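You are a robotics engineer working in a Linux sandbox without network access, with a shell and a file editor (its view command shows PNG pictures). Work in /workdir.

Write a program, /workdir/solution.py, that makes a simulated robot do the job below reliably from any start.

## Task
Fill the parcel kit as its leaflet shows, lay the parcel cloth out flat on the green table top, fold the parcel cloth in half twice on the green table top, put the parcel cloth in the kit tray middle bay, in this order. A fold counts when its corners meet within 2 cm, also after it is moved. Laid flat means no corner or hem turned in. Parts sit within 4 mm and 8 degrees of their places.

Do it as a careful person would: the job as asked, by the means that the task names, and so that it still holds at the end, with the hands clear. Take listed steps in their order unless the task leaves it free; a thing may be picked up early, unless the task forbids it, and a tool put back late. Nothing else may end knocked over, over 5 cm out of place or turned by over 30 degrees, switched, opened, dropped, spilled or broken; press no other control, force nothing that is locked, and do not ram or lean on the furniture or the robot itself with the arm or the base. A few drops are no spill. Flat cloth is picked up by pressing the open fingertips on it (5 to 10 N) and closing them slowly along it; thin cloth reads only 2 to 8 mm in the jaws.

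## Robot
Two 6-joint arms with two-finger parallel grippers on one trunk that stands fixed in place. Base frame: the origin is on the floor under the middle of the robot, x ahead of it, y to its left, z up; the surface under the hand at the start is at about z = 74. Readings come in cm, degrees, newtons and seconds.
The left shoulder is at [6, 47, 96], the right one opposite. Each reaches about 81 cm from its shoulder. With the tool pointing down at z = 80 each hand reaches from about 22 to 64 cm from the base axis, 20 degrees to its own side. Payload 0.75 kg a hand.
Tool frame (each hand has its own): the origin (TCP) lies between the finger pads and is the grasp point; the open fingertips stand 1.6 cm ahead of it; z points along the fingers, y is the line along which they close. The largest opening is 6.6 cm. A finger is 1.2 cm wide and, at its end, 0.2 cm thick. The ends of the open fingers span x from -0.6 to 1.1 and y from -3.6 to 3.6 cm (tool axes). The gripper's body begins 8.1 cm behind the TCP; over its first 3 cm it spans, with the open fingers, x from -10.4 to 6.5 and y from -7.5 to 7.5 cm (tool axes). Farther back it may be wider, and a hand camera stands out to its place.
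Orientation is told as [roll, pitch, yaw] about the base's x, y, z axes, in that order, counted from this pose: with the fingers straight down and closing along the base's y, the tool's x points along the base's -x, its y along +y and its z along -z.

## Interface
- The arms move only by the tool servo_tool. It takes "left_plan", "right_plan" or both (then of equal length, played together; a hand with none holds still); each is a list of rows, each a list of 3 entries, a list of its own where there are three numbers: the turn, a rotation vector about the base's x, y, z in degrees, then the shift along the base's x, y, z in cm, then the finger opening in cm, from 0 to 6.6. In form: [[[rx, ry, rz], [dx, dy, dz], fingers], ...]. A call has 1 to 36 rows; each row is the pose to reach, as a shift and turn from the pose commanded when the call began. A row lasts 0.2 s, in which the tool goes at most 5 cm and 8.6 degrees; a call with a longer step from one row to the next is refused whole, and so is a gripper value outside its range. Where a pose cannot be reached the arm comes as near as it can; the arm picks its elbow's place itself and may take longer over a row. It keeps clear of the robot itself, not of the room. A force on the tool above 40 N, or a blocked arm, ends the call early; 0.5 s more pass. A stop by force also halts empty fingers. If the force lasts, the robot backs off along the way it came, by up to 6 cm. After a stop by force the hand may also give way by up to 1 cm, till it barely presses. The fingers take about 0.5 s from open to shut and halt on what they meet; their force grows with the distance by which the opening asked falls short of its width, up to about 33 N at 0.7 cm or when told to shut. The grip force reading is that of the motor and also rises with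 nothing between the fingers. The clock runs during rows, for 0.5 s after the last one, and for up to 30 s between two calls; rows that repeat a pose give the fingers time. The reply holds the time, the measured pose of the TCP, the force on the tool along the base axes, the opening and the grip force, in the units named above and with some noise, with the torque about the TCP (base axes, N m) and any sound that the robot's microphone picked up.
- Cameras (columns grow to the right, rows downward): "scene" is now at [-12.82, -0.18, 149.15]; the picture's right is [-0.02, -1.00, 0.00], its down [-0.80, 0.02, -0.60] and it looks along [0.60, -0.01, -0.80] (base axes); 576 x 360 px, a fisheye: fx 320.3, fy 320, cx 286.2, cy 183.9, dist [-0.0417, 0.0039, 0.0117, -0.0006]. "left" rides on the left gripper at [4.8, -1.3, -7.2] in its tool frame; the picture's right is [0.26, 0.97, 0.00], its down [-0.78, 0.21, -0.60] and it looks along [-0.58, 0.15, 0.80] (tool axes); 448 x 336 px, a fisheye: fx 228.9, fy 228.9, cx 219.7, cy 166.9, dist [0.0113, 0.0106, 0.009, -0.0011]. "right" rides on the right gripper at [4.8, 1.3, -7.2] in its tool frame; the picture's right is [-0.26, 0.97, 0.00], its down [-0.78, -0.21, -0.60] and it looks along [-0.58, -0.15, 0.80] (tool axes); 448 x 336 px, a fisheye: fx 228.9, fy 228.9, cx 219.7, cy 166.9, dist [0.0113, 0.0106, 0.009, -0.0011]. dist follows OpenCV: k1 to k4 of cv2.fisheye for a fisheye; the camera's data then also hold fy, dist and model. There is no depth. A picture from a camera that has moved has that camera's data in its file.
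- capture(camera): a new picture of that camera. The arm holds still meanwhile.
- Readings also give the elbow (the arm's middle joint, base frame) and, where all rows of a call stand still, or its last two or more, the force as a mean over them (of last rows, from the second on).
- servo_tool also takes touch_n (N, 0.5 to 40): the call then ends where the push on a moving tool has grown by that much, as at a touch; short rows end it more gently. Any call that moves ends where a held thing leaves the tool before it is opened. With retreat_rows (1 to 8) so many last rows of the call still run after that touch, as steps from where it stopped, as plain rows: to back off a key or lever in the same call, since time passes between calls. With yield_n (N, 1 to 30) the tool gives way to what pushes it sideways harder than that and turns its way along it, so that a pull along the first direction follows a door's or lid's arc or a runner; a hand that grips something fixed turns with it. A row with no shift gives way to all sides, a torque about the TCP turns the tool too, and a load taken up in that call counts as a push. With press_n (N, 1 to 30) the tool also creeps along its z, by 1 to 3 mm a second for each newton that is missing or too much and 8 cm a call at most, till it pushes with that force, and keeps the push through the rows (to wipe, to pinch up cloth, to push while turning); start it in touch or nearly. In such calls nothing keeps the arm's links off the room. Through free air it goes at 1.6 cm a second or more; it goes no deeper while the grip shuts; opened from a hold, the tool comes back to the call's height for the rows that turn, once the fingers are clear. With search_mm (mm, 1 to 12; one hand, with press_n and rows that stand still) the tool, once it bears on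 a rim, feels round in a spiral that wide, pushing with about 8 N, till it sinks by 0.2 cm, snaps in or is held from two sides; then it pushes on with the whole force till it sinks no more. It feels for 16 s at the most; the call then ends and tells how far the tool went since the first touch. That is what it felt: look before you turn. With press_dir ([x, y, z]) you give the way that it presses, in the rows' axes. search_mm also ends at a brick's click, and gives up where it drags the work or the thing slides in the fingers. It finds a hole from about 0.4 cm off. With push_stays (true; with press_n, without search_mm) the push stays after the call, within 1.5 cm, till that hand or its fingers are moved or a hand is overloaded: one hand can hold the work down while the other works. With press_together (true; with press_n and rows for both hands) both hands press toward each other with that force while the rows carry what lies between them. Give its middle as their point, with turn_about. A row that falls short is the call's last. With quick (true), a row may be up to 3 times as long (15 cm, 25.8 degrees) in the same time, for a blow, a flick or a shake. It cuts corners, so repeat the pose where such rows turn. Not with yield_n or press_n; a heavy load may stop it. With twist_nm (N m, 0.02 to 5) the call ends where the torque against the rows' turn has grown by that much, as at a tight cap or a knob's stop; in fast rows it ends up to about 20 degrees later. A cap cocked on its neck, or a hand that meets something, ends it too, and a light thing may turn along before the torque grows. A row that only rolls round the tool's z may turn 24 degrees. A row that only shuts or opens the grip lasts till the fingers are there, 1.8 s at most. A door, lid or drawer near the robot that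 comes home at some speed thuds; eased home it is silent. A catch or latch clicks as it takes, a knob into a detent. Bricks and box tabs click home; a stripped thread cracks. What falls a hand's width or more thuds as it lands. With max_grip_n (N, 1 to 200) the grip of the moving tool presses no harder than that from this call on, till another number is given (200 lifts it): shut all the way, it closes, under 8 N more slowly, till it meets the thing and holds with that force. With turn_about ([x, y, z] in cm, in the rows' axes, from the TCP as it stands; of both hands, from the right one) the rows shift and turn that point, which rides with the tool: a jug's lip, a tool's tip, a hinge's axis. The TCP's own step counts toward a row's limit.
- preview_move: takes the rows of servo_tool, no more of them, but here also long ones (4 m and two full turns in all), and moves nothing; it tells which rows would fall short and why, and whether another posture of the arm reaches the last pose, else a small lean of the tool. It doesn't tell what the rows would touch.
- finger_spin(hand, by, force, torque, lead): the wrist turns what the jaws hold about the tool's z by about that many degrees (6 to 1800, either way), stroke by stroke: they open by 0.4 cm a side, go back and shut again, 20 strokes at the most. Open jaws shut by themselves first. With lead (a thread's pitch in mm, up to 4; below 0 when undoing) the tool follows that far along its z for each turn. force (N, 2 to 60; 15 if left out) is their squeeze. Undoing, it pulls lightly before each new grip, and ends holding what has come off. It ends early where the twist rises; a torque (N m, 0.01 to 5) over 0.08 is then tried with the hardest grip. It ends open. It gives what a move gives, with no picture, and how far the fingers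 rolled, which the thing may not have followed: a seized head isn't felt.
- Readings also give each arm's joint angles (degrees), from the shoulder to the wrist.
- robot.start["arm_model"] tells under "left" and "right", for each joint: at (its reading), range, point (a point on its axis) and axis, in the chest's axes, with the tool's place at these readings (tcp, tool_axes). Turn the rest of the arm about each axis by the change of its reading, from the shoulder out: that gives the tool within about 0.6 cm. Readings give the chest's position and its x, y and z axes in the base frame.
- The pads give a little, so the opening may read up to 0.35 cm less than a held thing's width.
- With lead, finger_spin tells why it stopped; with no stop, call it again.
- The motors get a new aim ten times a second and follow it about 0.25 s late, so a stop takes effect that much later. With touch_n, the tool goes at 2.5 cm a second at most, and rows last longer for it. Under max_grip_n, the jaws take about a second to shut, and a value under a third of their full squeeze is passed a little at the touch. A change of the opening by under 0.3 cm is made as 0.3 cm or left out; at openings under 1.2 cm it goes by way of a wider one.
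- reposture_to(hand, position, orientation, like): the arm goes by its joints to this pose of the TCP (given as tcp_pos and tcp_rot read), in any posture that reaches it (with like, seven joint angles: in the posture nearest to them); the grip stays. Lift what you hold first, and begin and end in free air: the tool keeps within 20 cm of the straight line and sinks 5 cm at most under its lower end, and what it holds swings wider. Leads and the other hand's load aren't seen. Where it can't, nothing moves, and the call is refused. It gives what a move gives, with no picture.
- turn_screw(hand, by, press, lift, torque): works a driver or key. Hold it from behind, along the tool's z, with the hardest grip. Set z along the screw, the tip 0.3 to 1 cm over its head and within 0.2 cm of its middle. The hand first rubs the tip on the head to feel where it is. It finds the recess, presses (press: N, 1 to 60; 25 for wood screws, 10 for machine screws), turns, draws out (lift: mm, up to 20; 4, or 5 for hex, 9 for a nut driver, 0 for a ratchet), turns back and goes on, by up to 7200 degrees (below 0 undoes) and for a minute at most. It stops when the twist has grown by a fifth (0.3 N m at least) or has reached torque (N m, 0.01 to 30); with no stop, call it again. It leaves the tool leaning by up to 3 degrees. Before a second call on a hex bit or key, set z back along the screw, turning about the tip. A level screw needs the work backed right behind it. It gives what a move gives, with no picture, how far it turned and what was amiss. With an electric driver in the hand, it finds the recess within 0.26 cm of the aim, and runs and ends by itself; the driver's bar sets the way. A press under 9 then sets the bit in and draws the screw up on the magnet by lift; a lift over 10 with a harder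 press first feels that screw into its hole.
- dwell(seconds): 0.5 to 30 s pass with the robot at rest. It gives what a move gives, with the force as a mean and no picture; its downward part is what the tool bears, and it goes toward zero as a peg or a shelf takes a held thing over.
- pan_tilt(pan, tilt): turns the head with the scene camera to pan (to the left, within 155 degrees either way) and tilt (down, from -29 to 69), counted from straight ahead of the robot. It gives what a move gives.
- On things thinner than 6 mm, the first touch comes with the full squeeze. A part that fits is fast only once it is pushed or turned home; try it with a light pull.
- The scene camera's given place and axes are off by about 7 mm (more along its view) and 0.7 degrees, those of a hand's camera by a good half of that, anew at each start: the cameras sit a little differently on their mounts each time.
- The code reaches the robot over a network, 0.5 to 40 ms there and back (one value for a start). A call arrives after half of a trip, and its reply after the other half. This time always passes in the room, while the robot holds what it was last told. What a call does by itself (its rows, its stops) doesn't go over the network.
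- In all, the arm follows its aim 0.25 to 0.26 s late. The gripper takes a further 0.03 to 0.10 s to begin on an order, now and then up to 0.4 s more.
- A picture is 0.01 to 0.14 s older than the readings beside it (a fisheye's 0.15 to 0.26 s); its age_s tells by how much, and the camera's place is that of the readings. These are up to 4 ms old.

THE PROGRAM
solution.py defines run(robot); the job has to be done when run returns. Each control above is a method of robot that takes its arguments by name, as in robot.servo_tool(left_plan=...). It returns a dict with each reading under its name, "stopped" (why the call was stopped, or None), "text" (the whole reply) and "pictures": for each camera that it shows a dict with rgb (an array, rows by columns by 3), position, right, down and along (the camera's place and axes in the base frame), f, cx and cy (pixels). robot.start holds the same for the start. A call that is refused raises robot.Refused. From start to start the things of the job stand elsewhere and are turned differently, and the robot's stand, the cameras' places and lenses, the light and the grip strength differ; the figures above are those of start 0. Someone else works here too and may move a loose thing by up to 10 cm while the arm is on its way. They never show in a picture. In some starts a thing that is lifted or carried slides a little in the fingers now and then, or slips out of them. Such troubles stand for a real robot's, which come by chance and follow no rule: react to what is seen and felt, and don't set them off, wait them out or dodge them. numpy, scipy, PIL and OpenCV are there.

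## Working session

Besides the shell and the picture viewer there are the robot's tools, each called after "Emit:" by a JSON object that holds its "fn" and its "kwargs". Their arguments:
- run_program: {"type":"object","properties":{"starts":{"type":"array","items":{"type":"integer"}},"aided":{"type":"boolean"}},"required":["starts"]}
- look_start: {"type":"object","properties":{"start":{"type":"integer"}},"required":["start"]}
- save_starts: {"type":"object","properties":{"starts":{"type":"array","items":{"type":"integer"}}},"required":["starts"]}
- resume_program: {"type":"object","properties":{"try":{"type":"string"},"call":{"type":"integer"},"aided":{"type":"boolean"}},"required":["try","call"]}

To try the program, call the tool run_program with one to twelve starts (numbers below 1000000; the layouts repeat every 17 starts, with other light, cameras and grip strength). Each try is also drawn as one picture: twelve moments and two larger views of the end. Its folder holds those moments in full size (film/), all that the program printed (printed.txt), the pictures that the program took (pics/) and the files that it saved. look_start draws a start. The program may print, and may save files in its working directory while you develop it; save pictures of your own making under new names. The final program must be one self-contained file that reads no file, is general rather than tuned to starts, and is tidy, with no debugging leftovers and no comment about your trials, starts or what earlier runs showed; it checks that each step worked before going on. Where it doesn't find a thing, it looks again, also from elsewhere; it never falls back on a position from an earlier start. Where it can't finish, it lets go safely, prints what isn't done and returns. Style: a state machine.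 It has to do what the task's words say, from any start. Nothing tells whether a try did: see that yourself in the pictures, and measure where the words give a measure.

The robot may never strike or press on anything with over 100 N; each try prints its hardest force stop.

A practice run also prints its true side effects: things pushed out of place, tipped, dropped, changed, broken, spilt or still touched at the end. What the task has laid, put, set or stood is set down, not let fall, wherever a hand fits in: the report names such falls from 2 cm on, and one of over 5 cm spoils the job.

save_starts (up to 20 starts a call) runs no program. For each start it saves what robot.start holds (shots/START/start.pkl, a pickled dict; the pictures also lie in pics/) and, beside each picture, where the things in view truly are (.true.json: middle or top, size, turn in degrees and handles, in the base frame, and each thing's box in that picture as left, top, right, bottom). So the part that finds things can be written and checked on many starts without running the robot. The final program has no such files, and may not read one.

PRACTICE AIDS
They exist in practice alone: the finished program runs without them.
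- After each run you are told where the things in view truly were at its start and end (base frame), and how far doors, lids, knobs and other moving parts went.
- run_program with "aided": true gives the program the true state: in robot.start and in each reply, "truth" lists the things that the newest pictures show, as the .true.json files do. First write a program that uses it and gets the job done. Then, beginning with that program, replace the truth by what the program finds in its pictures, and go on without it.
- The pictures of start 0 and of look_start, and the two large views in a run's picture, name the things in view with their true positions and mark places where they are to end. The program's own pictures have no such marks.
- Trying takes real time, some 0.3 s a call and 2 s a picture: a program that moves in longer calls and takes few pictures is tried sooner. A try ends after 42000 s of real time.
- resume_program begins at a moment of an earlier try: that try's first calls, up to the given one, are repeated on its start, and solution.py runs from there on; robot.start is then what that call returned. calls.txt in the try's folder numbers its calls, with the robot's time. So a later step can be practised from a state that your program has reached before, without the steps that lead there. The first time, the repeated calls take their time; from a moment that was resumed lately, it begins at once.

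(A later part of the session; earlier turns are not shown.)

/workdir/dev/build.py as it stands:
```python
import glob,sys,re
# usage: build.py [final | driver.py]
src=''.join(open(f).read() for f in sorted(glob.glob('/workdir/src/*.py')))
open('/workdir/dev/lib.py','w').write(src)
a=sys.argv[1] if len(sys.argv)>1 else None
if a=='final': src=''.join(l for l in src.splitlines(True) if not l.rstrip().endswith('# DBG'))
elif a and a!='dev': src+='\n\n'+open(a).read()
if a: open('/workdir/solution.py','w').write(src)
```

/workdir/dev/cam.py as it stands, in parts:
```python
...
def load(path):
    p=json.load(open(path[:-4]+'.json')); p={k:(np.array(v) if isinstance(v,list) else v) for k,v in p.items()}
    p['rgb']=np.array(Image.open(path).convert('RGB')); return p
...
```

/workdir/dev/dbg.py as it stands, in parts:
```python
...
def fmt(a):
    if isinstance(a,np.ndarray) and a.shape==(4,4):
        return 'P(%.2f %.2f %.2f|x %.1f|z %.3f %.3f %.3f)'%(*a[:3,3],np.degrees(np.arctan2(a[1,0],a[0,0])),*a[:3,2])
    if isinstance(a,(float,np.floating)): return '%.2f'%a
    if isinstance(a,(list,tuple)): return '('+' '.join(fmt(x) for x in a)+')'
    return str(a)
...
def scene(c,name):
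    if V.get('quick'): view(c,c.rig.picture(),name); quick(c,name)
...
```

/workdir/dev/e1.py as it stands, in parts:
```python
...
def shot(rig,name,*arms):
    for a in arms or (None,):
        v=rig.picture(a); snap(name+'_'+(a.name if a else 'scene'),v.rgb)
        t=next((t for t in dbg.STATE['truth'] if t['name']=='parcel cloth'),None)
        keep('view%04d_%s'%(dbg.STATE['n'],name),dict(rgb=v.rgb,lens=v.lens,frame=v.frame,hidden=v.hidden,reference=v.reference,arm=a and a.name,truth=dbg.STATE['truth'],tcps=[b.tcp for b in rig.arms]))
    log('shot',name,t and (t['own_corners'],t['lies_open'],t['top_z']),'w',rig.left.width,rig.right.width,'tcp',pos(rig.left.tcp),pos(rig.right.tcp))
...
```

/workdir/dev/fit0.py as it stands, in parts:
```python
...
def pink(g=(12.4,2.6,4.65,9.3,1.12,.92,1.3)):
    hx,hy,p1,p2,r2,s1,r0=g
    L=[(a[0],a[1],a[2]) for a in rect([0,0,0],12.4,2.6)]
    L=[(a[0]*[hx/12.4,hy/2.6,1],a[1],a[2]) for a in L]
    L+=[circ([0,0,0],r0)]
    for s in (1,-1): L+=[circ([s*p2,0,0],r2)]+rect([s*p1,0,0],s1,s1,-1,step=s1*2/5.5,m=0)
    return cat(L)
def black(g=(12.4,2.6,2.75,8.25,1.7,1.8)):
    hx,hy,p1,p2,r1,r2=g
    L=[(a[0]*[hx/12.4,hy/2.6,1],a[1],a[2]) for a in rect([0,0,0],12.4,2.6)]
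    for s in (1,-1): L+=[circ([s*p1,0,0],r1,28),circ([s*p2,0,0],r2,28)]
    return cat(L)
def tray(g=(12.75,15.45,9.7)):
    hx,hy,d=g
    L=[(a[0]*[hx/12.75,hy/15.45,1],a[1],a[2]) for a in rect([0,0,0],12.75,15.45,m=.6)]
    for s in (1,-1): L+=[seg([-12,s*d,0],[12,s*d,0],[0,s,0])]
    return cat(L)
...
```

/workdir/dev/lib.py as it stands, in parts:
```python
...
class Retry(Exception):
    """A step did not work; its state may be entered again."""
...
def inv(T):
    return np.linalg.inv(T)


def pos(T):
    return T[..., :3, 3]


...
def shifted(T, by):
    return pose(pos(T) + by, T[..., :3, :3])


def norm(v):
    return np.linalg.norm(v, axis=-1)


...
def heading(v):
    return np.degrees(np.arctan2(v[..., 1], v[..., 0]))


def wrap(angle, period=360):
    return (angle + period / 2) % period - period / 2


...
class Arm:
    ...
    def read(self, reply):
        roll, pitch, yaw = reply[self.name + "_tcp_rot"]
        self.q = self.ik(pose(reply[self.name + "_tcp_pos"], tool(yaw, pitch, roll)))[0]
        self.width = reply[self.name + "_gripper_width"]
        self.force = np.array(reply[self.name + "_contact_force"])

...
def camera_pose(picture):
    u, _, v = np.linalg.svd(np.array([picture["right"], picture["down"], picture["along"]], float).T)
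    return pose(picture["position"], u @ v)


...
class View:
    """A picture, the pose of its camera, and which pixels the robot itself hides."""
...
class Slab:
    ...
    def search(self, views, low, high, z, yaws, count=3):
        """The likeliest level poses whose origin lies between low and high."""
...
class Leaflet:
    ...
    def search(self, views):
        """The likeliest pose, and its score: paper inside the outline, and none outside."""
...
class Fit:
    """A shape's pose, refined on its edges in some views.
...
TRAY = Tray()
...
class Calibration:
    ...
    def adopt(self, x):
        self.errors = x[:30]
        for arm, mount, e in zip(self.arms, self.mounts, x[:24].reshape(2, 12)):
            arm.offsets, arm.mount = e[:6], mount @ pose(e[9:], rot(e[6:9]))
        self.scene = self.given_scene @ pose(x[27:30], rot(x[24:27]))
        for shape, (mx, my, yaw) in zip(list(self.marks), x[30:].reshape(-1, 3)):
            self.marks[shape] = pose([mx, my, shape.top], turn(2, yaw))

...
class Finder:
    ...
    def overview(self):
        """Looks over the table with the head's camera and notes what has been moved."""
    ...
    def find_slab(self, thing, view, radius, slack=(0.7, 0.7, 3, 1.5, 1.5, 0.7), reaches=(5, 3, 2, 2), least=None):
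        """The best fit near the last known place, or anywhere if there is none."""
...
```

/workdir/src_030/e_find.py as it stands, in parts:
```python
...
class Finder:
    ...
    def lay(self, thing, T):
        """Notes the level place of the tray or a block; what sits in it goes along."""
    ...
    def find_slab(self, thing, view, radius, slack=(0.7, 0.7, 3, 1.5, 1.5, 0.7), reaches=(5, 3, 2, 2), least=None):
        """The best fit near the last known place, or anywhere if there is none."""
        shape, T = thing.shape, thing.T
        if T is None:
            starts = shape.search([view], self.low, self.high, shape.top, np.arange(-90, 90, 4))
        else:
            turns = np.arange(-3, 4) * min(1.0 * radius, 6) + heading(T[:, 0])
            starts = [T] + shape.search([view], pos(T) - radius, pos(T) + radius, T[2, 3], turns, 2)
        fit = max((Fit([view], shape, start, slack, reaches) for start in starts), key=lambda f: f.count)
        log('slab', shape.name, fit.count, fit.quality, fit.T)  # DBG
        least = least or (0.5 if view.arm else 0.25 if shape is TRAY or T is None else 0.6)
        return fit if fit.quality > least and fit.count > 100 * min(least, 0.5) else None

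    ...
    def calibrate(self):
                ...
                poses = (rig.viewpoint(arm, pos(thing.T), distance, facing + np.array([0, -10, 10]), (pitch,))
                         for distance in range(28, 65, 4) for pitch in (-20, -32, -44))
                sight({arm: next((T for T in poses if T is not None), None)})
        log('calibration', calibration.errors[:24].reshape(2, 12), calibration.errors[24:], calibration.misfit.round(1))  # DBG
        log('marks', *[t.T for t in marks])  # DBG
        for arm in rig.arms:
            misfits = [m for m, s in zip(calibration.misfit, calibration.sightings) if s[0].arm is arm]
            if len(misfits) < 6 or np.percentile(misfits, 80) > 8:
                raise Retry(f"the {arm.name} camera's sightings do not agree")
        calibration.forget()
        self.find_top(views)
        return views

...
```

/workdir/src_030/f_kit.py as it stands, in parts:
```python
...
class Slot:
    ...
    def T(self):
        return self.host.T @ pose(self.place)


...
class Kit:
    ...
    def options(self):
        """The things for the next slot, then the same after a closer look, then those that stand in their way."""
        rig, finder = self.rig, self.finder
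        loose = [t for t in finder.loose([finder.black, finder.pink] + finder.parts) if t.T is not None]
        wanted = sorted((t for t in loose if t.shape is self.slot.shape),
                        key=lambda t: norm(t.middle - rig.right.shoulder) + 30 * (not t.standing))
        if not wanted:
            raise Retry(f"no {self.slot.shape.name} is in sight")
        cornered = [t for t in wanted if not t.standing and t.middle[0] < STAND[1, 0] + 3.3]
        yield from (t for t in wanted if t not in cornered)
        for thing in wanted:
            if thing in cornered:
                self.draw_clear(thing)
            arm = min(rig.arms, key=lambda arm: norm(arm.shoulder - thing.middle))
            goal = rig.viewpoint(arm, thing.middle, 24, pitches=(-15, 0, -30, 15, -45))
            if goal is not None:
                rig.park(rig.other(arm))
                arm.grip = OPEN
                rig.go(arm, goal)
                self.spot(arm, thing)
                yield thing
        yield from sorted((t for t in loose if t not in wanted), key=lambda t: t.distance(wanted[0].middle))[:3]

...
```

```bash
cd /workdir && sed -i 's/STAND\[1, 0\] + 3.3/STAND[1][0] + 3.3/' src/f_kit.py && python3 dev/build.py dev && ls runs/030_start139/pics | head -8 && cat > dev/t82.py <<'EOF'
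# the first search for the tray and the blocks, on every opening picture
import sys,os,re; from ck import *
import cv2
out=[]
for d in sorted(glob.glob('/workdir/runs/0[23]*_start*')):
    pics=[f for f in sorted(glob.glob(d+'/pics/*_scene.png')) if '/000_' not in f]
    if not pics: continue
    run=d.split('/')[-1]; p=shot(None,run,pics[0].split('/')[-1][:-4]); v=View(p,camera_pose(p))
    starts=TRAY.search([v],(18.5,-80),(75,66),TRAY.top,np.arange(-90,90,4),6)
    fits=[Fit([v],TRAY,s,(0.7,0.7,3,1.5,1.5,0.7),(5,3,2,2)) for s in starts]
    k=int(np.argmax([f.count for f in fits[:3]]))
    print(run,'%s'%('BAD' if abs(wrap(heading(fits[k].T[:,0]),180))>5 else '   '),' '.join('%d:%d/%.2f'%(heading(s[:,0]),f.count,f.quality) for s,f in zip(starts,fits)),flush=True)
EOF
cd dev && timeout 500 python3 t82.py
```

```text
000_left.json
000_left.png
000_right.json
000_right.png
000_scene.json
000_scene.png
005_scene.json
005_scene.png
021_start75     -2:127/0.36 -90:63/0.22 -90:101/0.36 -2:61/0.23 -2:69/0.19 -2:56/0.23
021_start76     2:174/0.49 2:124/0.35 2:181/0.51 -90:112/0.31 -2:106/0.30 -2:174/0.49
021_start77     2:200/0.56 2:142/0.40 2:206/0.58 -90:134/0.38 -2:104/0.29 -2:201/0.56
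021_start78     2:200/0.56 -90:111/0.39 -90:115/0.40 2:195/0.55 2:121/0.34 2:109/0.39
021_start79     2:167/0.47 2:105/0.29 2:171/0.48 -90:99/0.34 -90:98/0.34 2:94/0.26
021_start80     -2:151/0.42 -2:102/0.29 -2:48/0.13 -90:86/0.29 -90:100/0.33 -2:164/0.46
021_start81     -2:239/0.67 -90:136/0.48 -90:152/0.54 -2:159/0.45 -2:85/0.24 -2:131/0.47
021_start82     2:185/0.52 2:113/0.32 2:189/0.53 -2:76/0.21 -90:111/0.31 -90:140/0.39
021_start83     -2:144/0.40 -90:106/0.38 -90:61/0.22 -2:106/0.30 2:155/0.44 -2:62/0.22
021_start84     2:163/0.46 2:88/0.25 2:160/0.45 -90:103/0.29 -90:110/0.31 2:74/0.21
021_start85     2:141/0.40 -90:78/0.27 -90:64/0.22 -90:76/0.21 -2:32/0.09 2:39/0.11
021_start86     -2:231/0.65 -2:124/0.35 -90:132/0.37 2:151/0.42 -90:133/0.37 -90:147/0.41
022_start87     -2:187/0.53 -90:120/0.43 -90:108/0.38 -2:84/0.32 -2:99/0.28 -2:74/0.31
022_start88     -2:146/0.50 -90:107/0.39 -90:117/0.42 -2:104/0.38 -2:113/0.32 -2:76/0.32
022_start89     -2:150/0.42 -2:116/0.33 -2:156/0.44 -90:103/0.34 -90:106/0.35 -2:74/0.21
022_start90     -2:201/0.56 2:134/0.38 2:198/0.56 -90:123/0.42 -90:132/0.45 -90:120/0.34
022_start91     2:119/0.33 -2:81/0.23 2:112/0.31 -90:87/0.24 2:117/0.33 -90:56/0.16
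022_start92     -2:170/0.48 -90:123/0.43 2:172/0.48 -90:89/0.31 -2:98/0.28 -2:81/0.29
022_start93     2:222/0.62 -14:221/0.62 -90:122/0.34 -90:140/0.39 2:146/0.41 2:221/0.62
022_start94     -2:130/0.37 -2:86/0.24 2:132/0.37 -90:86/0.24 -90:83/0.23 -2:56/0.16
022_start95     -2:156/0.56 -90:81/0.37 -90:75/0.35 -2:115/0.40 14:159/0.57 -2:77/0.33
022_start96     2:200/0.56 2:122/0.34 2:199/0.56 -90:123/0.43 -90:120/0.42 2:121/0.34
022_start97     2:212/0.60 2:131/0.37 -90:136/0.38 2:204/0.57 -90:130/0.37 -14:212/0.60
022_start98     2:194/0.64 -90:127/0.45 -90:144/0.51 2:154/0.44 2:127/0.46 2:207/0.67
023_start92     -2:161/0.45 -2:85/0.24 2:160/0.45 -90:104/0.36 -90:79/0.28 -2:88/0.31
024_start92     -2:151/0.42 -2:80/0.22 2:155/0.44 -90:75/0.26 -90:111/0.39 -2:79/0.28
025_start100     -2:92/0.32 -90:76/0.31 -90:42/0.18 -2:69/0.25 -2:93/0.32 2:48/0.21
025_start101     2:164/0.46 2:76/0.21 2:161/0.45 -90:112/0.37 2:165/0.46 -90:110/0.31
025_start102     -2:200/0.56 -90:124/0.44 -90:119/0.42 -2:103/0.37 -2:77/0.22 -2:101/0.28
025_start103     2:206/0.58 -90:109/0.37 -90:131/0.44 2:196/0.55 2:138/0.39 -86:112/0.31
025_start104     2:148/0.42 -90:86/0.30 -90:90/0.31 2:84/0.29 2:144/0.40 -90:85/0.24
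025_start105     -2:220/0.62 -90:129/0.46 -90:129/0.46 -2:118/0.43 -2:76/0.21 -2:119/0.33
025_start106     2:135/0.38 2:106/0.30 2:141/0.40 -90:70/0.20 -90:99/0.28 2:103/0.29
025_start107     2:167/0.47 -90:113/0.40 -90:115/0.41 2:79/0.29 2:88/0.25 2:76/0.31
025_start108     -2:115/0.32 -2:67/0.19 -2:117/0.33 -90:69/0.23 -2:117/0.33 -90:66/0.19
025_start109     -2:220/0.62 -90:125/0.44 -90:138/0.49 -2:73/0.21 -2:117/0.41 2:218/0.61
025_start110     2:167/0.47 -2:94/0.26 2:85/0.24 -90:100/0.28 -90:95/0.27 2:169/0.47
025_start99     -2:217/0.61 -90:129/0.36 -90:126/0.35 2:132/0.37 2:219/0.62 14:215/0.60
026_start111     -2:212/0.60 2:86/0.24 2:212/0.60 -2:101/0.28 -2:214/0.60 14:208/0.58
026_start112     -2:164/0.57 -90:94/0.42 -90:90/0.40 2:102/0.40 2:114/0.32 2:89/0.39
026_start113     -2:159/0.45 -90:92/0.33 -90:95/0.34 -2:85/0.31 -2:89/0.25 2:67/0.28
026_start114     2:196/0.55 2:128/0.36 2:198/0.56 -2:196/0.55 -14:201/0.56 -90:123/0.41
026_start115     -2:186/0.52 -90:112/0.40 -90:113/0.40 -2:94/0.34 -2:99/0.28 -2:79/0.33
026_start116     -2:176/0.49 -2:98/0.28 2:63/0.18 -90:101/0.28 -2:174/0.49 -90:116/0.33
026_start117     2:133/0.37 -90:60/0.21 -90:99/0.35 2:60/0.22 2:75/0.21 2:70/0.28
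026_start118     -2:203/0.57 -2:107/0.30 -2:67/0.19 -90:117/0.33 -90:130/0.37 -90:120/0.40
026_start119     2:202/0.57 -90:110/0.39 -90:114/0.40 2:115/0.41 2:125/0.35 -14:196/0.55
026_start120     2:198/0.56 2:197/0.55 -2:123/0.35 2:119/0.33 -90:122/0.34 -90:131/0.37
026_start121     2:179/0.50 2:58/0.16 2:111/0.31 -90:110/0.38 -90:96/0.33 -90:95/0.27
026_start122     2:141/0.49 -90:82/0.36 -90:82/0.36 2:80/0.31 -2:142/0.49 -14:137/0.47
029_start123     -2:241/0.68 -2:154/0.43 -2:242/0.68 -90:150/0.51 -90:150/0.51 -2:240/0.67
029_start124     -2:106/0.37 -90:72/0.26 -90:95/0.34 -2:70/0.27 -2:68/0.19 -2:57/0.24
029_start125     2:199/0.56 2:121/0.34 2:194/0.54 -2:196/0.55 -90:130/0.37 -90:126/0.35
029_start126     2:225/0.63 -90:124/0.44 -90:138/0.49 2:123/0.44 2:122/0.34 -14:224/0.63
029_start127     -2:156/0.44 -2:52/0.15 -2:73/0.21 -90:70/0.23 -90:102/0.34 -90:101/0.28
029_start128     -2:168/0.47 2:109/0.31 2:168/0.47 -2:76/0.21 -90:112/0.31 14:169/0.47
029_start129     -2:173/0.60 -90:99/0.44 -90:98/0.44 -2:124/0.35 -2:113/0.44 -2:98/0.42
029_start130     -2:185/0.52 -90:107/0.37 -90:104/0.36 -2:92/0.33 -90:109/0.31 -90:103/0.29
029_start131     -2:172/0.48 -2:112/0.31 -2:175/0.49 -90:112/0.31 -2:80/0.22 -2:171/0.48
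029_start132     -2:201/0.56 2:202/0.57 2:126/0.35 -90:112/0.39 -90:124/0.43 -90:107/0.30
029_start133     -2:188/0.53 -2:58/0.16 -2:124/0.35 -90:104/0.29 -2:188/0.53 -90:116/0.33
029_start134     -2:161/0.56 -90:115/0.46 -90:114/0.45 -2:112/0.42 -2:114/0.32 -2:86/0.37
030_start136     -2:186/0.52 -90:103/0.36 -90:113/0.40 -2:96/0.35 -90:105/0.29 2:103/0.29
030_start137     -2:165/0.46 -2:94/0.26 -2:169/0.47 -90:100/0.34 -90:118/0.40 -90:99/0.28
030_start138     2:90/0.25 -90:59/0.21 -90:66/0.23 2:51/0.18 2:59/0.17 2:47/0.19
030_start139 BAD -2:137/0.47 -90:102/0.38 -90:147/0.53 -2:101/0.37 -2:103/0.29 -2:71/0.30
030_start141     -2:199/0.56 -90:119/0.42 -90:132/0.47 2:97/0.37 2:197/0.55 -90:121/0.34
030_start145     2:177/0.50 2:109/0.31 2:174/0.49 2:176/0.49 -14:177/0.50 -90:105/0.29
030_start146     2:217/0.61 2:212/0.60 2:139/0.39 -90:130/0.45 -90:142/0.49 -90:131/0.37
030_start147     -2:154/0.43 -90:91/0.32 -90:109/0.39 -2:83/0.30 -2:82/0.23 -2:75/0.31
030_start148     2:173/0.49 -2:99/0.28 2:168/0.47 -90:103/0.34 -90:104/0.35 -2:167/0.47
030_start151     -2:121/0.42 -90:80/0.36 -90:67/0.30 -2:91/0.26 -2:79/0.31 2:69/0.30
030_start162     2:179/0.50 2:174/0.49 2:99/0.28 -2:77/0.22 -2:172/0.48 -90:119/0.33
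030_start165     -2:208/0.58 -2:120/0.34 -2:76/0.21 -90:137/0.46 -90:123/0.41 -2:122/0.34
```

```bash
cd /workdir && python3 - <<'EOF'
import re,glob,numpy as np
for d in sorted(glob.glob('runs/02[569]_start*')+glob.glob('runs/030_start*')):
    L=open(d+'/log.txt').read().split('\n'); m0=None; st=''; out=[]; seats=0
    for l in L:
        if ' marks P(' in l: m0=np.array([float(x) for x in re.search(r'P\((\S+) (\S+)',l).groups()])
        s=re.search(r'STATE (.*) CHECKPOINT',l)
        if s: st=s[1]; seats+=st=='seat'
        s=re.search(r'slab kit tray (\d+) (\S+) P\((\S+) (\S+)',l)
        if s and m0 is not None:
            e=np.array([float(s[3]),float(s[4])])-m0
            if np.linalg.norm(e)>1.5: out.append('%s/%d %s %s%s'%(st,seats,s[2],e.round(0),'!' if float(s[2])>.25 else ''))
    if out: print(d[5:],'; '.join(out[:7]),len(out))
EOF
grep -n "follow\|find_slab\|finder.tray\b.*=" src/*.py | grep -v "def "
```

```text
025_start100 inspect/11 0.16 [-2.  6.] 1
025_start104 stow/11 0.23 [-1.  6.] 1
026_start118 recover/4 0.32 [-1.  6.]!; recover/4 0.31 [-1.  6.]! 2
029_start124 stow/11 0.27 [-1.  6.]!; stow/11 0.26 [-0.  6.]! 2
029_start130 inspect/11 0.25 [-1.  6.] 1
029_start134 recover/9 0.23 [-1.  6.] 1
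030_start136 recover/5 0.21 [-2.  1.]; recover/9 0.28 [-2.  0.]!; recover/9 0.26 [-2.  0.]!; recover/9 0.27 [-2.  0.]!; recover/9 0.25 [-2.  0.]; recover/9 0.28 [-2.  0.]!; recover/9 0.26 [-2.  0.]! 8
030_start139 calibrate/0 0.45 [-0. -6.]!; calibrate/0 0.52 [ 1. -6.]!; calibrate/0 0.46 [ 4. -1.]!; calibrate/0 0.61 [-1. -2.]!; calibrate/0 0.50 [2. 0.]!; calibrate/0 0.40 [-0.  5.]!; calibrate/0 0.61 [ 1. -6.]! 32
030_start147 recover/8 0.21 [-1.  6.]; recover/8 0.22 [-1.  6.] 2
src/d_rig.py:110:        stopped = self.follow(paths, **options)
src/d_rig.py:267:            self.follow({arm: self.way(arm, [shifted(T, way)], 2.0)})
src/e_find.py:35:            self.follow(thing, self.scene)
src/e_find.py:41:        fit = self.find_slab(slab, scene, 12)
src/e_find.py:93:        fits = [self.find_slab(block, view, 1, (0.3, 0.3, 2, 0.5, 0.5, 0.1), least=0.3)]
src/e_find.py:95:            fits.append(self.find_slab(block, view, radius, (0.3, 0.3, 2, 1.5, 1.5, 0.1), least=0.3))
src/e_find.py:125:                    fit = self.find_slab(thing, view, 4, (4, 4, 4, 1.5, 1.5, 1.5), (10, 7, 4, 3, 2)) if view.arm \
src/e_find.py:126:                        else self.find_slab(thing, view, 2)
src/f_kit.py:414:                self.rig.follow({arm: self.rig.way(arm, [shifted(arm.tcp, -drop * Z)], 1.0)}, free=False, touch_n=6)
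src/f_kit.py:430:            fit = self.finder.find_slab(host, view, 3, (0.3, 0.3, 1.5, 0.5, 0.5, 0.08), least=0.3)
src/f_kit.py:533:        stopped = self.rig.follow({arm: self.rig.way(arm, [goal], 0.8)}, free=False)
src/h_cloth.py:590:        finder.follow(finder.tray, rig.picture())
```

```bash
cd /workdir/dev && cat > t83.py <<'EOF'
# following the filled tray by its blocks, in late scene pictures
import sys,os; from ck import *
for d in sorted(glob.glob('/workdir/runs/029_start*')+glob.glob('/workdir/runs/026_start11[1-6]')):
    run=d.split('/')[-1]; fs=sorted(glob.glob(d+'/keep/view*-scene.pkl')); out=[]
    for f in fs[::max(1,len(fs)//3)]:
        n=int(f.split('view')[-1][:4]); k=pickle.load(open(f,'rb')); job=load(run,n); F=job.finder
        v=View(dict(zip(("f","fy","cx","cy","dist"),k['lens']),rgb=k['rgb']),k['frame'],k['reference']); v.hidden=np.zeros_like(k['hidden'])
        s=''
        for b in (F.black,F.pink):
            T0=b.T
            for shift in ((0,0,0),(5,-6,0)):
                b.T=shifted(T0,np.array(shift)); fit=F.find_slab(b,v,12,least=0.01); b.T=T0
                s+=' %s %.2f/%.1f'%(b.shape.name[0],fit.quality,norm((pos(fit.T)-pos(T0))[:2])) if fit else ' -'
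        out.append(s)
    print(run[4:],' |'.join(out[:3]),flush=True)
EOF
timeout 550 python3 t83.py; sed -n 420,445p ../src/f_kit.py
```

```text
start111  b 0.36/1.8 b 0.35/2.0 p 0.61/0.5 p 0.61/0.5 | b 0.38/2.0 b 0.35/1.9 p 0.57/0.5 p 0.57/0.5 | b 0.34/1.8 b 0.34/1.9 p 0.57/0.5 p 0.58/0.5
start112  b 0.40/1.0 b 0.41/1.0 p 0.60/0.1 p 0.58/0.1 | b 0.41/0.9 b 0.41/0.9 p 0.57/0.2 p 0.55/0.2 | b 0.39/0.9 b 0.39/1.1 p 0.58/0.2 p 0.55/0.3
start113 
start114  b 0.37/1.8 b 0.35/2.1 p 0.63/0.6 p 0.62/0.7 | b 0.33/1.8 b 0.34/2.1 p 0.62/0.8 p 0.61/0.7 | b 0.36/1.8 b 0.39/2.0 p 0.61/0.7 p 0.60/0.7
start115  b 0.37/1.4 b 0.38/0.8 p 0.62/0.6 p 0.63/0.6 | b 0.32/1.7 b 0.33/1.2 p 0.64/0.7 p 0.64/0.7 | b 0.37/1.4 b 0.34/1.2 p 0.64/0.7 p 0.63/0.7
start116  b 0.34/1.5 b 0.33/1.6 p 0.61/0.2 p 0.60/0.2 | b 0.33/1.9 b 0.33/1.7 p 0.59/0.1 p 0.60/0.1 | b 0.37/0.7 b 0.37/0.7 p 0.60/0.1 p 0.61/0.1
start123  b 0.36/1.7 b 0.36/2.0 p 0.59/0.3 p 0.58/0.4 | b 0.38/1.8 b 0.38/2.1 p 0.52/0.1 p 0.52/0.1 | b 0.38/0.3 b 0.36/1.7 p 0.63/0.4 p 0.63/0.4
start124  b 0.35/1.7 b 0.36/1.6 p 0.59/0.6 p 0.57/0.6 | b 0.28/1.7 b 0.27/1.6 p 0.61/0.6 p 0.61/0.5 | b 0.30/1.3 b 0.29/1.3 p 0.62/0.5 p 0.62/0.5
start125  b 0.36/1.2 b 0.35/1.2 p 0.60/0.6 p 0.59/0.7 | b 0.34/1.9 b 0.33/2.0 p 0.61/0.4 p 0.60/0.4 | b 0.35/1.8 b 0.33/2.0 p 0.62/0.5 p 0.62/0.5
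start126  b 0.38/1.2 b 0.34/1.1 p 0.62/0.3 p 0.62/0.3 | b 0.37/1.1 b 0.36/1.2 p 0.59/0.3 p 0.60/0.3 | b 0.38/0.4 b 0.37/0.4 p 0.59/0.3 p 0.58/0.3
start127  b 0.32/1.6 b 0.33/1.6 p 0.53/0.5 p 0.52/0.5 | b 0.33/1.4 b 0.32/1.4 p 0.53/0.5 p 0.53/0.5 | b 0.34/1.4 b 0.36/1.6 p 0.51/0.5 p 0.48/0.6
start128  b 0.35/1.8 b 0.33/2.0 p 0.58/0.5 p 0.57/0.5 | b 0.31/1.8 b 0.32/2.1 p 0.60/0.5 p 0.60/0.5 | b 0.34/1.9 b 0.32/2.0 p 0.63/0.7 p 0.62/0.7
start129  b 0.40/1.9 b 0.33/1.5 p 0.57/0.5 p 0.57/0.5 | b 0.41/1.8 b 0.44/2.1 p 0.60/0.4 p 0.57/0.4 | b 0.38/1.7 b 0.39/1.7 p 0.62/0.5 p 0.60/0.5
start130  b 0.36/0.9 b 0.35/0.8 p 0.58/0.8 p 0.56/0.8 | b 0.33/0.9 b 0.32/0.9 p 0.60/0.6 p 0.59/0.6 | b 0.35/1.0 b 0.36/1.0 p 0.61/0.6 p 0.62/0.6
start131  b 0.36/1.8 b 0.34/1.7 p 0.53/0.8 p 0.48/0.8 | b 0.36/1.8 b 0.33/1.8 p 0.57/0.8 p 0.52/0.8 | b 0.37/1.9 b 0.32/2.0 p 0.58/0.8 p 0.55/0.8
start132  b 0.37/1.7 b 0.38/1.8 p 0.60/0.8 p 0.60/0.8 | b 0.36/1.5 b 0.33/1.5 p 0.63/0.8 p 0.62/0.8 | b 0.34/1.2 b 0.36/1.6 p 0.59/0.8 p 0.60/0.9
start133  b 0.33/1.8 b 0.33/1.8 p 0.60/0.2 p 0.59/0.1 | b 0.33/1.7 b 0.33/1.7 p 0.57/0.2 p 0.58/0.2 | b 0.31/1.7 b 0.31/1.7 p 0.62/0.2 p 0.62/0.2
start134 
        """Measures the load, and the place of what it goes into; tells whether that was found at rest."""
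        host = self.slot.host
        view = self.inspect(arm)
        view.floor = host.T[2, 3] - 0.5
        for other in self.rig.things:
            if other.placed and isinstance(other.shape, Part):
                view.hide(apply(other.T, other.shape.skin * (1.15, 1.15, 1)), 2)
        fit = Fit([view], host.shape, host.T, (0.3, 0.3, 0.7, 0.2, 0.2, 0.08), (6, 4, 2))
        log('host', fit.count, fit.quality, pos(fit.T) - pos(host.T), rotvec(fit.T[:3, :3] @ host.T[:3, :3].T), dbg.truth(host)); snap('host', view, [(host.shape, fit.T)])  # DBG
        if fit.quality < 0.3:
            fit = self.finder.find_slab(host, view, 3, (0.3, 0.3, 1.5, 0.5, 0.5, 0.08), least=0.3)
        if not fit:
            raise Retry(f"the {host.shape.name} is not where it was")
        moved = norm(pos(fit.T)[:2] - pos(host.T)[:2])
        self.finder.lay(host, fit.T)
        return moved < 0.7

    def over(self, arm, spin, height):
        """The tool pose with the load's lowest point so high above the rim."""
        T = self.seat_pose(arm.held, spin)
        return shifted(T, (self.slot.host.T[2, 3] + height - apply(T @ arm.held, self.slot.shape.skin)[:, 2].min()) * Z)

    def vantage(self, arm, view, T):
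        """A tool pose near T at which the load and the fingers, as this view has them, hide little of the tray's rim."""
        tray, view = self.finder.tray, copy.copy(view)
        points, along, _ = TRAY.edges(tray.T, view.eye)
```

```bash
cd /workdir && cat > dev/ed.py <<'EOF'
def sub(path, old, new):
    s = open(path).read()
    assert s.count(old) == 1, (path, old, s.count(old))
    open(path, 'w').write(s.replace(old, new))
A, B, C, D, E, O, K, G, H, J = ('/workdir/src/' + n + '.py' for n in 'a_base b_vision c_calib d_rig e_find e_outline f_kit g_cloth h_cloth z_job'.split())
EOF
cd dev && python3 - <<'EOF'
from ed import *
sub(E, '''        fit = self.find_slab(slab, scene, 12)
        if fit and (slab.T is None or norm((pos(fit.T) - pos(slab.T))[:2]) > 1.5):
            self.lay(slab, fit.T)
''', '''        """Notes where the tray or a block has been moved to; blocks hide the tray's walls, but then stand for it."""
        mark = next((block for block in (self.pink, self.black) if block.placed and slab is self.tray), slab)
        fit = self.find_slab(mark, scene, 12, least=None if mark is slab else 0.45)
        if fit and (slab.T is None or norm((pos(fit.T) - pos(mark.T))[:2]) > 1.5):
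            self.lay(slab, fit.T if mark is slab else fit.T @ inv(mark.T) @ slab.T)
''')
sub(E, '''shape.top, np.arange(-90, 90, 4))
''', '''shape.top, np.arange(-90, 90, 4), 1 if shape is TRAY else 3)
            least = 0.15 if shape is TRAY else 0.25
''')
sub(E, '''0.25 if shape is TRAY or T is None else 0.6)''', '''0.25 if shape is TRAY else 0.6)''')
sub(E, '''                raise Retry(f"the {arm.name} camera's sightings do not agree")
''', '''                calibration.adopt(np.zeros(30))
                self.tray.T = self.black.T = self.pink.T = None
                raise Retry(f"the {arm.name} camera's sightings do not agree")
''')
EOF
cd .. && python3 dev/build.py dev && sed -n 150,215p src/d_rig.py && sed -n 186,290p src/e_find.py
```

```text
            log('settle', miss) if VERBOSE else 0  # DBG
            if norm(miss * (1, 1, 0.3)) < within:
                return
            self.must({arm: arm.ik(T)[0][None]})

    def fingers(self, openings, force=200, step=OPEN):
        """Opens or shuts the fingers by so many cm a row; tells whether nothing stopped them."""
        for attempt in range(3):
            count = int(np.ceil(max(abs(opening - arm.width) for arm, opening in openings.items()) / step))
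            plans = {}
            for arm, opening in openings.items():
                arm.grip = float(np.clip(opening, 0, OPEN))
                widths = np.r_[np.linspace(min(arm.width, OPEN), arm.grip, count + 1)[1:], arm.grip].clip(0)
                plans[arm.name + "_plan"] = [[[0, 0, 0], [0, 0, 0], width] for width in widths.tolist()]
            if not self.call("servo_tool", max_grip_n=force, **plans)["stopped"]:
                return attempt == 0
        raise Retry("the fingers keep being stopped")

    # ------------------------------------------------------------ keeping clear

    def clearance(self, arm, poses, opening=None, ignore=(), alone=False, loaded=False):
        """For each tool pose, the arm's least distance from the things, the stand and the other arm."""
        centres, radii = arm.balls(poses, max(arm.width, arm.grip) if opening is None else opening)
        allowance = 2.0 * (radii == 0)
        if loaded and arm.load:
            skin = arm.load.shape.skin
            centres = np.concatenate([centres, apply(poses @ arm.held, skin)], -2)
            radii, allowance = (np.r_[values, np.zeros(len(skin))] for values in (radii, allowance))
        above = (centres[..., 2] - radii - TABLE + allowance).min(-1)
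        gaps = box_distance(centres - np.mean(STAND, 0), (STAND[1] - STAND[0]) / 2)
        carried = [a.load for a in self.arms]
        for thing in self.things:
            if thing.T is not None and thing not in ignore and thing not in carried:
                near = centres[..., 2] - radii < thing.top + 4
                gaps[near] = np.minimum(gaps[near], thing.distance(centres[near]))
        least = np.minimum((gaps - radii).min(-1), above)
        other = self.other(arm)
        if not alone and norm(pos(other.tcp) - pos(other.park)) > 8:
            least = np.minimum(least, apart((centres, radii), other.balls(other.tcp, other.width)))
        return least

    def effort(self, arm, poses, starts, opening, ignore):
        """What it costs to bring the tool from starts to poses; infinite where it cannot."""
        (q, margin), (q_start, margin_start) = arm.ik(poses), arm.ik(starts)
        margin = np.minimum(margin, margin_start)
        able = (margin > 1) & (np.abs(q - q_start).max(-1) < 60)
        gaps = np.full(len(poses), np.inf)
        for share in (0,) if starts is poses else (0, 0.25, 1):
            if able.any():
                ways = shifted(poses[able], share * (pos(starts) - pos(poses))[able])
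                gaps[able] = np.minimum(gaps[able], self.clearance(arm, ways, opening, ignore, alone=True))
                able &= gaps > 0.05
        return np.where(able, 1.2 * np.maximum(0, 1.8 - gaps) ** 2 + np.maximum(0, 1 - margin / 10)
                        + np.abs(q[:, 5] - arm.joints[5]) / 250, np.inf)

    def route(self, arm, goal, ignore=()):
        """A joint path to the goal that keeps clear of everything."""
        here, end = arm.tcp, arm.ik(goal)[0]
        ends = self.clearance(arm, np.array([here, goal]), ignore=ignore, loaded=True)

        def raised(T, height):
            inward = np.arange(0, 13, 2)[:, None] * unit((arm.shoulder - pos(T)) * (1, 1, 0))
            poses = shifted(T, (max(0, height - T[2, 3]) * Z + inward) * (height > T[2, 3]))
            return poses[(arm.ik(poses)[1] > -1).argmax()]

        def ways():
        return ((room > 1.5) & (outlines[..., 0] > self.front)).all(-1)

    def candidates(self, thing, views, spots, postures, ignore=()):
        spots = spots[self.free(spots, 0.5, [thing, *ignore])]
        outside = TRAY.beside(self.tray.T, spots) > 0.3
        middle_bay = (np.abs(apply(inv(self.tray.T), on_table(spots))[:, :2]) < (12, 9)).all(1)
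        found = [entry for lying in postures for entry in thing.shape.search(views, spots[outside | middle_bay & lying], lying)]
        return sorted(found, key=lambda entry: -entry[0])

    def refine(self, thing, views, T):
        """Fits a part that rests on the table or in the tray."""
        shape = thing.shape
        if shape.sides == 4 and T[2, 2] > 0.9 and thing.T is not None and thing.standing:
            T = pose(pos(T), thing.T[:3, :3])
        if TRAY.beside(self.tray.T, apply(T, shape.length / 2 * Z)) < 0:
            T = shifted(T, 0.4 * Z)
        spin = 5 if T[2, 2] < 0.9 or shape.sides == 4 else 0.01
        middle = apply(T, shape.length / 2 * Z)
        depth = unit((middle - views[-1].eye) * (1, 1, 0))
        fits = [Fit(views, shape, shifted(T, by * depth), (0.01, 0.01, spin, 0.3, 0.3, 0.01), (6, 4, 2), pose(middle))
                for by in ((0, -0.7, 0.7) if len(views) == 1 else (0,))]
        thing.T = max(fits, key=lambda fit: fit.count + 3 * (fit is fits[0])).T

    def survey(self, views, postures, least):
        """Seeks the parts whose places are not known; tells whether all are known now."""
        spots = mesh(*(np.arange(a, b, 0.45) for a, b in zip(self.low, self.high)))
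        missing = [t for t in self.loose(self.parts) if t.T is None]
        found = []
        for thing in {t.shape: t for t in missing}.values():
            found += [(score, T, thing.shape) for score, T in
                      self.candidates(thing, views, spots, postures or (thing.shape is WAX,))]
        log('survey', [(s.name, round(float(score), 2), pos(T)[:2].round(1).tolist()) for score, T, s in found])  # DBG
        self.hint = None
        for score, T, shape in sorted(found, key=lambda entry: -entry[0]):
            thing = next((t for t in missing if t.shape is shape and t.T is None), None)
            axis = apply(T, np.outer((0.5, 0.3, 0.7, 0.1, 0.9), shape.length * Z))[:, :2]
            if thing and self.free(axis[:1], 0.5 if score > 0.42 else 2.0)[0] and self.free(axis, 0).all():
                if score > least:
                    self.refine(thing, [view for view in views if view.arm] or views, T)
                elif score > 0.25 and self.hint is None:
                    self.hint = axis[0]
        return all(t.T is not None for t in missing)

    def look_around(self, views, postures=None):
        """Looks from more and more places, first where things were lost, until every loose part is found."""
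        rig, lookouts = self.rig, self.traces + list(self.LOOKOUTS)
        for k in range(len(lookouts) + 2):
            if self.survey(views, postures, 1 if len(views) == 1 else 0.55 if len(views) == 2 else 0.42 if k < 4 else 0.32):
                return True
            spot = self.hint if self.hint is not None and k in (0, 2) or not lookouts else lookouts.pop(0)
            if spot is None:
                break
            arm = min(rig.arms, key=lambda a: norm(a.shoulder[:2] - spot))
            goal = rig.viewpoint(arm, on_table(spot), 30)
            if goal is not None:
                rig.park(rig.other(arm))
                rig.go(arm, goal)
                views = views[-19:] + [rig.picture(arm)]
        return self.survey(views, (False, True), 0.36)

    def track(self, thing, views, fit=True):
        """Finds a loose part again, near its last place or some way off; tells whether it did."""
        shape, lying = thing.shape, not thing.standing
        here = shape.rate(views, thing.T[None])[0]
        near = around(thing.middle, 2.4 if lying and shape.label else 1.2, 0.2)
        found = self.candidates(thing, views, near, (lying,), self.parts) if fit else []
        if not fit and here > 0.3:
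            return True
        if found:
            otherwise = self.candidates(thing, views, around(thing.middle, 2.5, 0.25), (not lying,))
            found = [entry for entry in otherwise if entry[0] > max(0.6, found[0][0] + 0.14)] or found
        if not found or found[0][0] < 0.5:
            wide = self.candidates(thing, views, around(thing.middle, 13, 0.35), (False, True))
            found = [entry for entry in wide if entry[0] > max(0.5, here + 0.3)] or found
        log('track', shape.name, here, [(round(float(s), 2), pos(T)[:2].round(1).tolist(), T[2, 2].round()) for s, T in found])  # DBG
        if not found or found[0][0] < 0.25:
            return False
        self.refine(thing, views, found[0][1])
        for other in self.loose(self.parts):
            if other is not thing and other.T is not None and other.distance(on_table(thing.middle, 1.0)) < 0:
                self.lose(other)
                self.survey(views, (False, True), 0.5)
        return True

    def refresh(self, view):
        """Follows the loose parts that this view shows not to be at their places any more."""
        for thing in self.loose(self.parts):
            if thing.T is not None:
                value, weight = thing.shape.score(view, pos(thing.T)[None], thing.T[None, :3, 2])
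                if weight[0] > 0.6 and value[0] < 0.1:
                    self.track(thing, [view], fit=False)


def largest(mask, closing):
    """The largest patch of a mask, without holes."""
    mask = cv2.morphologyEx(np.uint8(mask), cv2.MORPH_CLOSE, np.ones((closing, closing)))
    outlines = cv2.findContours(mask, cv2.RETR_EXTERNAL, cv2.CHAIN_APPROX_NONE)[0]
    filled = np.zeros_like(mask)
    if outlines:
        cv2.drawContours(filled, [max(outlines, key=cv2.contourArea)], 0, 1, -1)
    return filled > 0
```

```bash
cd /workdir && sed -n 150,345p src/f_kit.py
```

```text
                poses = places[able] @ grasp
                total = costs[index[able]] + self.rig.effort(arm, poses, backed(poses, 7), wide(shape), [thing])
                if np.isfinite(total).any():
                    return extra + total.min(), places[able[total.argmin()]] @ posture
        return np.inf, None

    def handover(self, block, left_ways):
        """The best (cost, left way, block's pose in the air, pose in the right hand) for passing a block on."""
        left, right = self.rig.arms
        poses, costs, _ = grasps(block.shape, np.eye(4))
        costs = costs + self.seating(inv(poses))[0]
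        x, y, z, yaw = mesh((33, 29, 38), (0, -5, 5), (93, 97), np.arange(0, 360, 22.5)).T
        stages = pose(np.c_[x, y, z], turn(2, yaw))
        takers = [(costs[k], poses[k], right.hand(poses[k]), right.ik(stages @ poses[k])[1] > 1)
                  for k in np.argsort(costs)[:np.isfinite(costs).sum()]]
        givers = [(way, left.hand(inv(way[2])), left.ik(stages @ inv(way[2]))[1] > 1) for way in left_ways]
        pairs = sorted(itertools.product(givers, takers), key=lambda pair: pair[0][0][0] + pair[1][0])
        for (way, left_hand, left_able), (cost, taking, right_hand, right_able) in pairs:
            giving, near = inv(way[2]), stages[left_able & right_able]
            if not len(near) or norm(pos(giving) - pos(taking)) < 5 or apart(left_hand, right_hand) < 2.5:
                continue
            efforts = sum(self.rig.effort(arm, near @ T, backed(near @ T, 8), OPEN, [block])
                          for arm, T in ((left, giving), (right, taking)))
            for k in np.argsort(efforts)[:4]:
                if np.isfinite(efforts[k]) and apart(left.balls(near[k] @ giving, OPEN),
                                                     right.balls(near[k] @ taking, OPEN)) > 2.2:
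                    return way[0] + cost + efforts[k], way, near[k], inv(taking)
        return np.inf, None, None, None

    def plan(self, thing):
        """The cheapest (cost, arm, tool pose, next state) with which to take a thing."""
        left, right = self.rig.arms
        wanted = thing.shape is self.slot.shape
        detour = 4 * thing.standing + 6 * thing.handled
        ways = {right: self.picks(right, thing)}
        plans = [(np.inf, None, None, None)]
        if wanted and thing.standing and ways[right]:
            extras = self.seating([held for _, _, held in ways[right]])[0]
            plans += [(cost + extra, right, T, "seat") for (cost, T, _), extra in zip(ways[right], extras)]
        best = min(plans, key=lambda p: p[0])
        if best[0] < max(detour, 1):
            return best
        ways[left] = self.picks(left, thing)
        if wanted and isinstance(thing.shape, Block):
            cost, way, _, _ = self.handover(thing, ways[left])
            if cost + 2 < best[0]:
                best = (cost + 2, left, way[1], "pass on")
            detour += 20
        free = self.free_spots(thing)
        for cost, T, held, arm in sorted((way + (arm,) for arm in ways for way in ways[arm]), key=lambda w: w[0])[:40]:
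            if cost + detour + 0.5 < best[0]:
                total = cost + detour + self.staging(arm, thing, held, free)[0]
                best = min(best, (total, arm, T, "set down"), key=lambda p: p[0])
        return best

    def options(self):
        """The things for the next slot, then the same after a closer look, then those that stand in their way."""
        rig, finder = self.rig, self.finder
        loose = [t for t in finder.loose([finder.black, finder.pink] + finder.parts) if t.T is not None]
        wanted = sorted((t for t in loose if t.shape is self.slot.shape),
                        key=lambda t: norm(t.middle - rig.right.shoulder) + 30 * (not t.standing))
        if not wanted:
            raise Retry(f"no {self.slot.shape.name} is in sight")
        cornered = [t for t in wanted if not t.standing and t.middle[0] < STAND[1][0] + 3.3]
        yield from (t for t in wanted if t not in cornered)
        for thing in wanted:
            if thing in cornered:
                self.draw_clear(thing)
            arm = min(rig.arms, key=lambda arm: norm(arm.shoulder - thing.middle))
            goal = rig.viewpoint(arm, thing.middle, 24, pitches=(-15, 0, -30, 15, -45))
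            if goal is not None:
                rig.park(rig.other(arm))
                arm.grip = OPEN
                rig.go(arm, goal)
                self.spot(arm, thing)
                yield thing
        yield from sorted((t for t in loose if t not in wanted), key=lambda t: t.distance(wanted[0].middle))[:3]

    def choose(self):
        """The thing to take next, and its plan."""
        for thing in self.options():
            plan = self.plan(thing)
            log('plan', thing.shape.name, thing.T, plan[0], plan[1] and plan[1].name, plan[2:])  # DBG
            if plan[1]:
                return thing, plan
        raise Retry(f"no hand can get at the {self.slot.shape.name}")

    # ------------------------------------------------------------ taking

    def draw_clear(self, thing):
        """Drags a lying part away from the robot's stand, with the fingertips on its top."""
        hands = Hands(self.rig, thing)
        way = thing.middle + thing.shape.profile[0, 1] * Z + np.outer((0, 2.5, 5), X)
        _, plan = min((hands.plan({arm: Touch.skid(way, np.full(3, heading(way[0] - arm.shoulder) + 90), 0, 30)})
                       for arm in self.rig.arms), key=lambda entry: entry[0])
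        log('draw clear', plan and list(plan[0].values()))  # DBG
        if plan:
            hands.hover(plan[0], dict.fromkeys(plan[0], 0))
            hands.drag(plan, 5)
            thing.T = shifted(thing.T, way[-1] - way[0])

    def spot(self, arm, thing):
        """Measures with this hand's camera where a thing on the table is now."""
        finder, view = self.finder, self.rig.picture(arm)
        before = thing.T  # DBG
        if not (finder.track(thing, [view]) if isinstance(thing.shape, Part) else finder.find_block(thing, view)):
            snap('lost', view, [(thing.shape, before)])  # DBG
            finder.lose(thing)
            raise Retry(f"the {thing.shape.name} is not where it was")
        log('spot', thing.shape.name, thing.T, pos(thing.T) - pos(before), dbg.truth(thing)); snap('spot', view, [(thing.shape, thing.T)])  # DBG
        finder.refresh(view)

    def take(self):
        """Picks up the next thing; tells what is to be done with it."""
        rig = self.rig
        thing, (_, arm, grasp, errand) = self.choose()
        shape = thing.shape
        rig.park(rig.other(arm))
        arm.grip = wide(shape)
        rig.go(arm, backed(grasp, 7))
        for _ in range(3):
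            before = thing.T
            self.spot(arm, thing)
            change = carried(shape, before, thing.T)
            if change is None:
                return "take"
            grasp = change @ grasp
            if norm(apply(change, thing.middle) - thing.middle) < 0.6:
                break
        if not np.isfinite(self.rig.effort(arm, grasp[None], backed(grasp, 4)[None], wide(shape), [thing])[0]):
            return "take"
        rig.slide(arm, backed(grasp, 4), grasp, step=2.0)
        self.grip(arm, thing)
        rig.slide(arm, shifted(arm.tcp, 5 * Z), step=2.0)
        self.inspect(arm)
        return errand

    def grip(self, arm, thing):
        self.rig.fingers({arm: 0}, thing.shape.squeeze)
        log('grip', thing.shape.name, arm.width, thing.shape.width, arm.force)  # DBG
        if not holds(arm, thing.shape):
            width = arm.width
            self.let_go(arm, wide(thing.shape))
            if isinstance(thing.shape, Part):
                self.finder.lose(thing)
            raise Retry(f"the fingers shut to {width} cm, not on the {thing.shape.name}")
        T = thing.T
        if not thing.standing and thing.shape.reversible and apply(inv(T), pos(arm.tcp))[2] < thing.shape.length / 2:
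            T = T @ pose(thing.shape.length * Z, turn(0, 180))
        arm.load = thing
        arm.held = arm.taken = gripped(thing.shape, inv(arm.tcp) @ T)

    def let_go(self, arm, opening, away=7):
        self.rig.fingers({arm: opening})
        arm.load = None
        self.rig.slide(arm, backed(arm.tcp, away), step=2.0)

    @staticmethod
    def block_in_hand(arm, view, jolted):
        """The best fit of the held block, and whether it shows that the block has slid."""
        shape, tcp = arm.load.shape.squashed(arm.width), arm.tcp
        starts = [tcp @ pose((x, 0, z), turn(1, tilt)) @ arm.taken
                  for x, z, tilt in ((0, 0, 0), (0, 0.6, 0), (0, 0, 6), (0, 0, -6), (0.7, 0, 0), (-0.7, 0, 0))]
        firm = Fit([view], shape, starts[0], (1, 1, 1, 0.2, 0.1, 0.1), (5, 3, 2), tcp, 1.0)
        loose = max((Fit([view], shape, start, (2, 4, 1.5, 0.5, 0.15, 0.4), (8, 5, 3, 2), tcp) for start in starts),
                    key=lambda fit: fit.count)
        log('inspect', shape.name, [(f.count, round(f.quality, 2), (pos(f.T) - pos(starts[0])) @ tcp[:3, :3], rotvec(f.T[:3, :3] @ starts[0][:3, :3].T) @ tcp[:3, :3]) for f in (firm, loose)])  # DBG
        return (loose, True) if loose.quality > max(0.35, firm.quality + (0 if jolted else 0.075)) else (firm, False)

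    @staticmethod
    def part_in_hand(arm, view):
        """The best fit of the held part, and whether it shows that the part has slid."""
        shape, tcp = arm.load.shape, arm.tcp
        T, middle, spin = tcp @ arm.taken, shape.length / 2 * Z, 3 if shape.sides == 4 else 0.01
        frame = pose(pos(tcp), np.array([np.cross(tcp[:3, 1], T[:3, 2]), tcp[:3, 1], T[:3, 2]]).T)
        x, z, tilt = mesh(np.linspace(-1.2, 1.2, 9), np.linspace(-3, 2, 15), np.linspace(-36, 36, 19)).T
        poses = tcp @ pose(np.c_[x, 0 * x, z], turn(1, tilt)) @ arm.taken
        scores = shape.rate([view], poses) - 0.02 * (np.abs(x) + np.abs(z) + np.abs(tilt) / 15)
        starts = [T]
        for _ in range(4):
            k = scores.argmax()
            starts.append(poses[k])
            scores[(np.abs(z - z[k]) < 0.8) & (np.abs(tilt - tilt[k]) < 9)] = -np.inf

        def value(fit):
            change = norm(apply(fit.T, middle) - apply(T, middle)) + norm(rotvec(fit.T[:3, :3] @ T[:3, :3].T)) / 10
            return fit.quality + 0.3 * shape.rate([view], fit.T[None])[0] - 0.03 * change

        firm = Fit([view], shape, T, (0.7, 1.0, spin, 0.12, 0.1, 0.03), (7, 4, 2), frame)
        loose = max((Fit([view], shape, start, (0.7, 4, spin, 0.25, 0.1, 0.5), (8, 5, 3, 2), frame) for start in starts),
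                    key=value)
        log('inspect', shape.name, [(f.count, round(f.quality, 2), value(f), (pos(f.T) - pos(T)) @ tcp[:3, :3], rotvec(f.T[:3, :3] @ T[:3, :3].T) @ tcp[:3, :3]) for f in (firm, loose)])  # DBG
        return (loose, True) if loose.quality > 0.33 and value(loose) > value(firm) + 0.25 else (firm, False)

    def inspect(self, arm, jolted=False):
        """Measures how the load sits in the fingers; gives the view, with the load hidden."""
```

```bash
cd /workdir && python3 dev/build.py dev && cd dev && cat > t84.py <<'EOF'
from ck import *
for run,ns in (('030_start147',(4,232)),('030_start138',(4,)),('030_start139',(4,))):
    for n in ns:
        job=load(run,n-1); F=job.finder; d=f'/workdir/runs/{run}'
        pics=[f.split('/')[-1][:-4] for f in sorted(glob.glob(d+'/pics/*_scene.png')) if '/000_' not in f]
        p=shot(job,run,pics[0] if n<9 else pics[-1]); v=View(p,job.rig.calibration.scene if n>9 else camera_pose(p),job.rig.reference)
        job.rig.picture=lambda a=None: v
        T0=F.tray.T; F.overview(); print(run,n,dbg.fmt(T0),dbg.fmt(F.tray.T),dbg.fmt(F.pink.T))
        if n>9:
            F.lay(F.tray,shifted(F.tray.T,np.array((4.,6,0)))); F.overview(); print('   after a shift',dbg.fmt(F.tray.T),dbg.fmt(F.pink.T))
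EOF
python3 t84.py; cd .. && python3 dev/build.py dev/e14.py && rm -rf src_030 && cp -r src src_031
```

```text
030_start147 4 None P(34.58 -42.91 77.00|x -0.3|z 0.000 0.000 1.000) P(36.42 21.24 78.00|x 7.7|z 0.000 0.000 1.000)
030_start147 232 P(33.13 -42.58 77.00|x -0.0|z 0.000 0.000 1.000) P(33.13 -42.58 77.00|x -0.0|z 0.000 0.000 1.000) P(32.83 -55.24 78.40|x 179.6|z 0.000 0.000 1.000)
   after a shift P(32.91 -42.32 77.00|x 0.1|z 0.000 0.000 1.000) P(32.63 -54.98 78.40|x 179.7|z 0.000 0.000 1.000)
030_start138 4 None P(34.83 -37.83 77.00|x 0.4|z 0.000 0.000 1.000) P(33.21 26.61 78.00|x -9.8|z 0.000 0.000 1.000)
030_start139 4 None P(33.63 -48.07 77.00|x -0.3|z 0.000 0.000 1.000) P(33.28 16.97 78.00|x 2.3|z 0.000 0.000 1.000)
```

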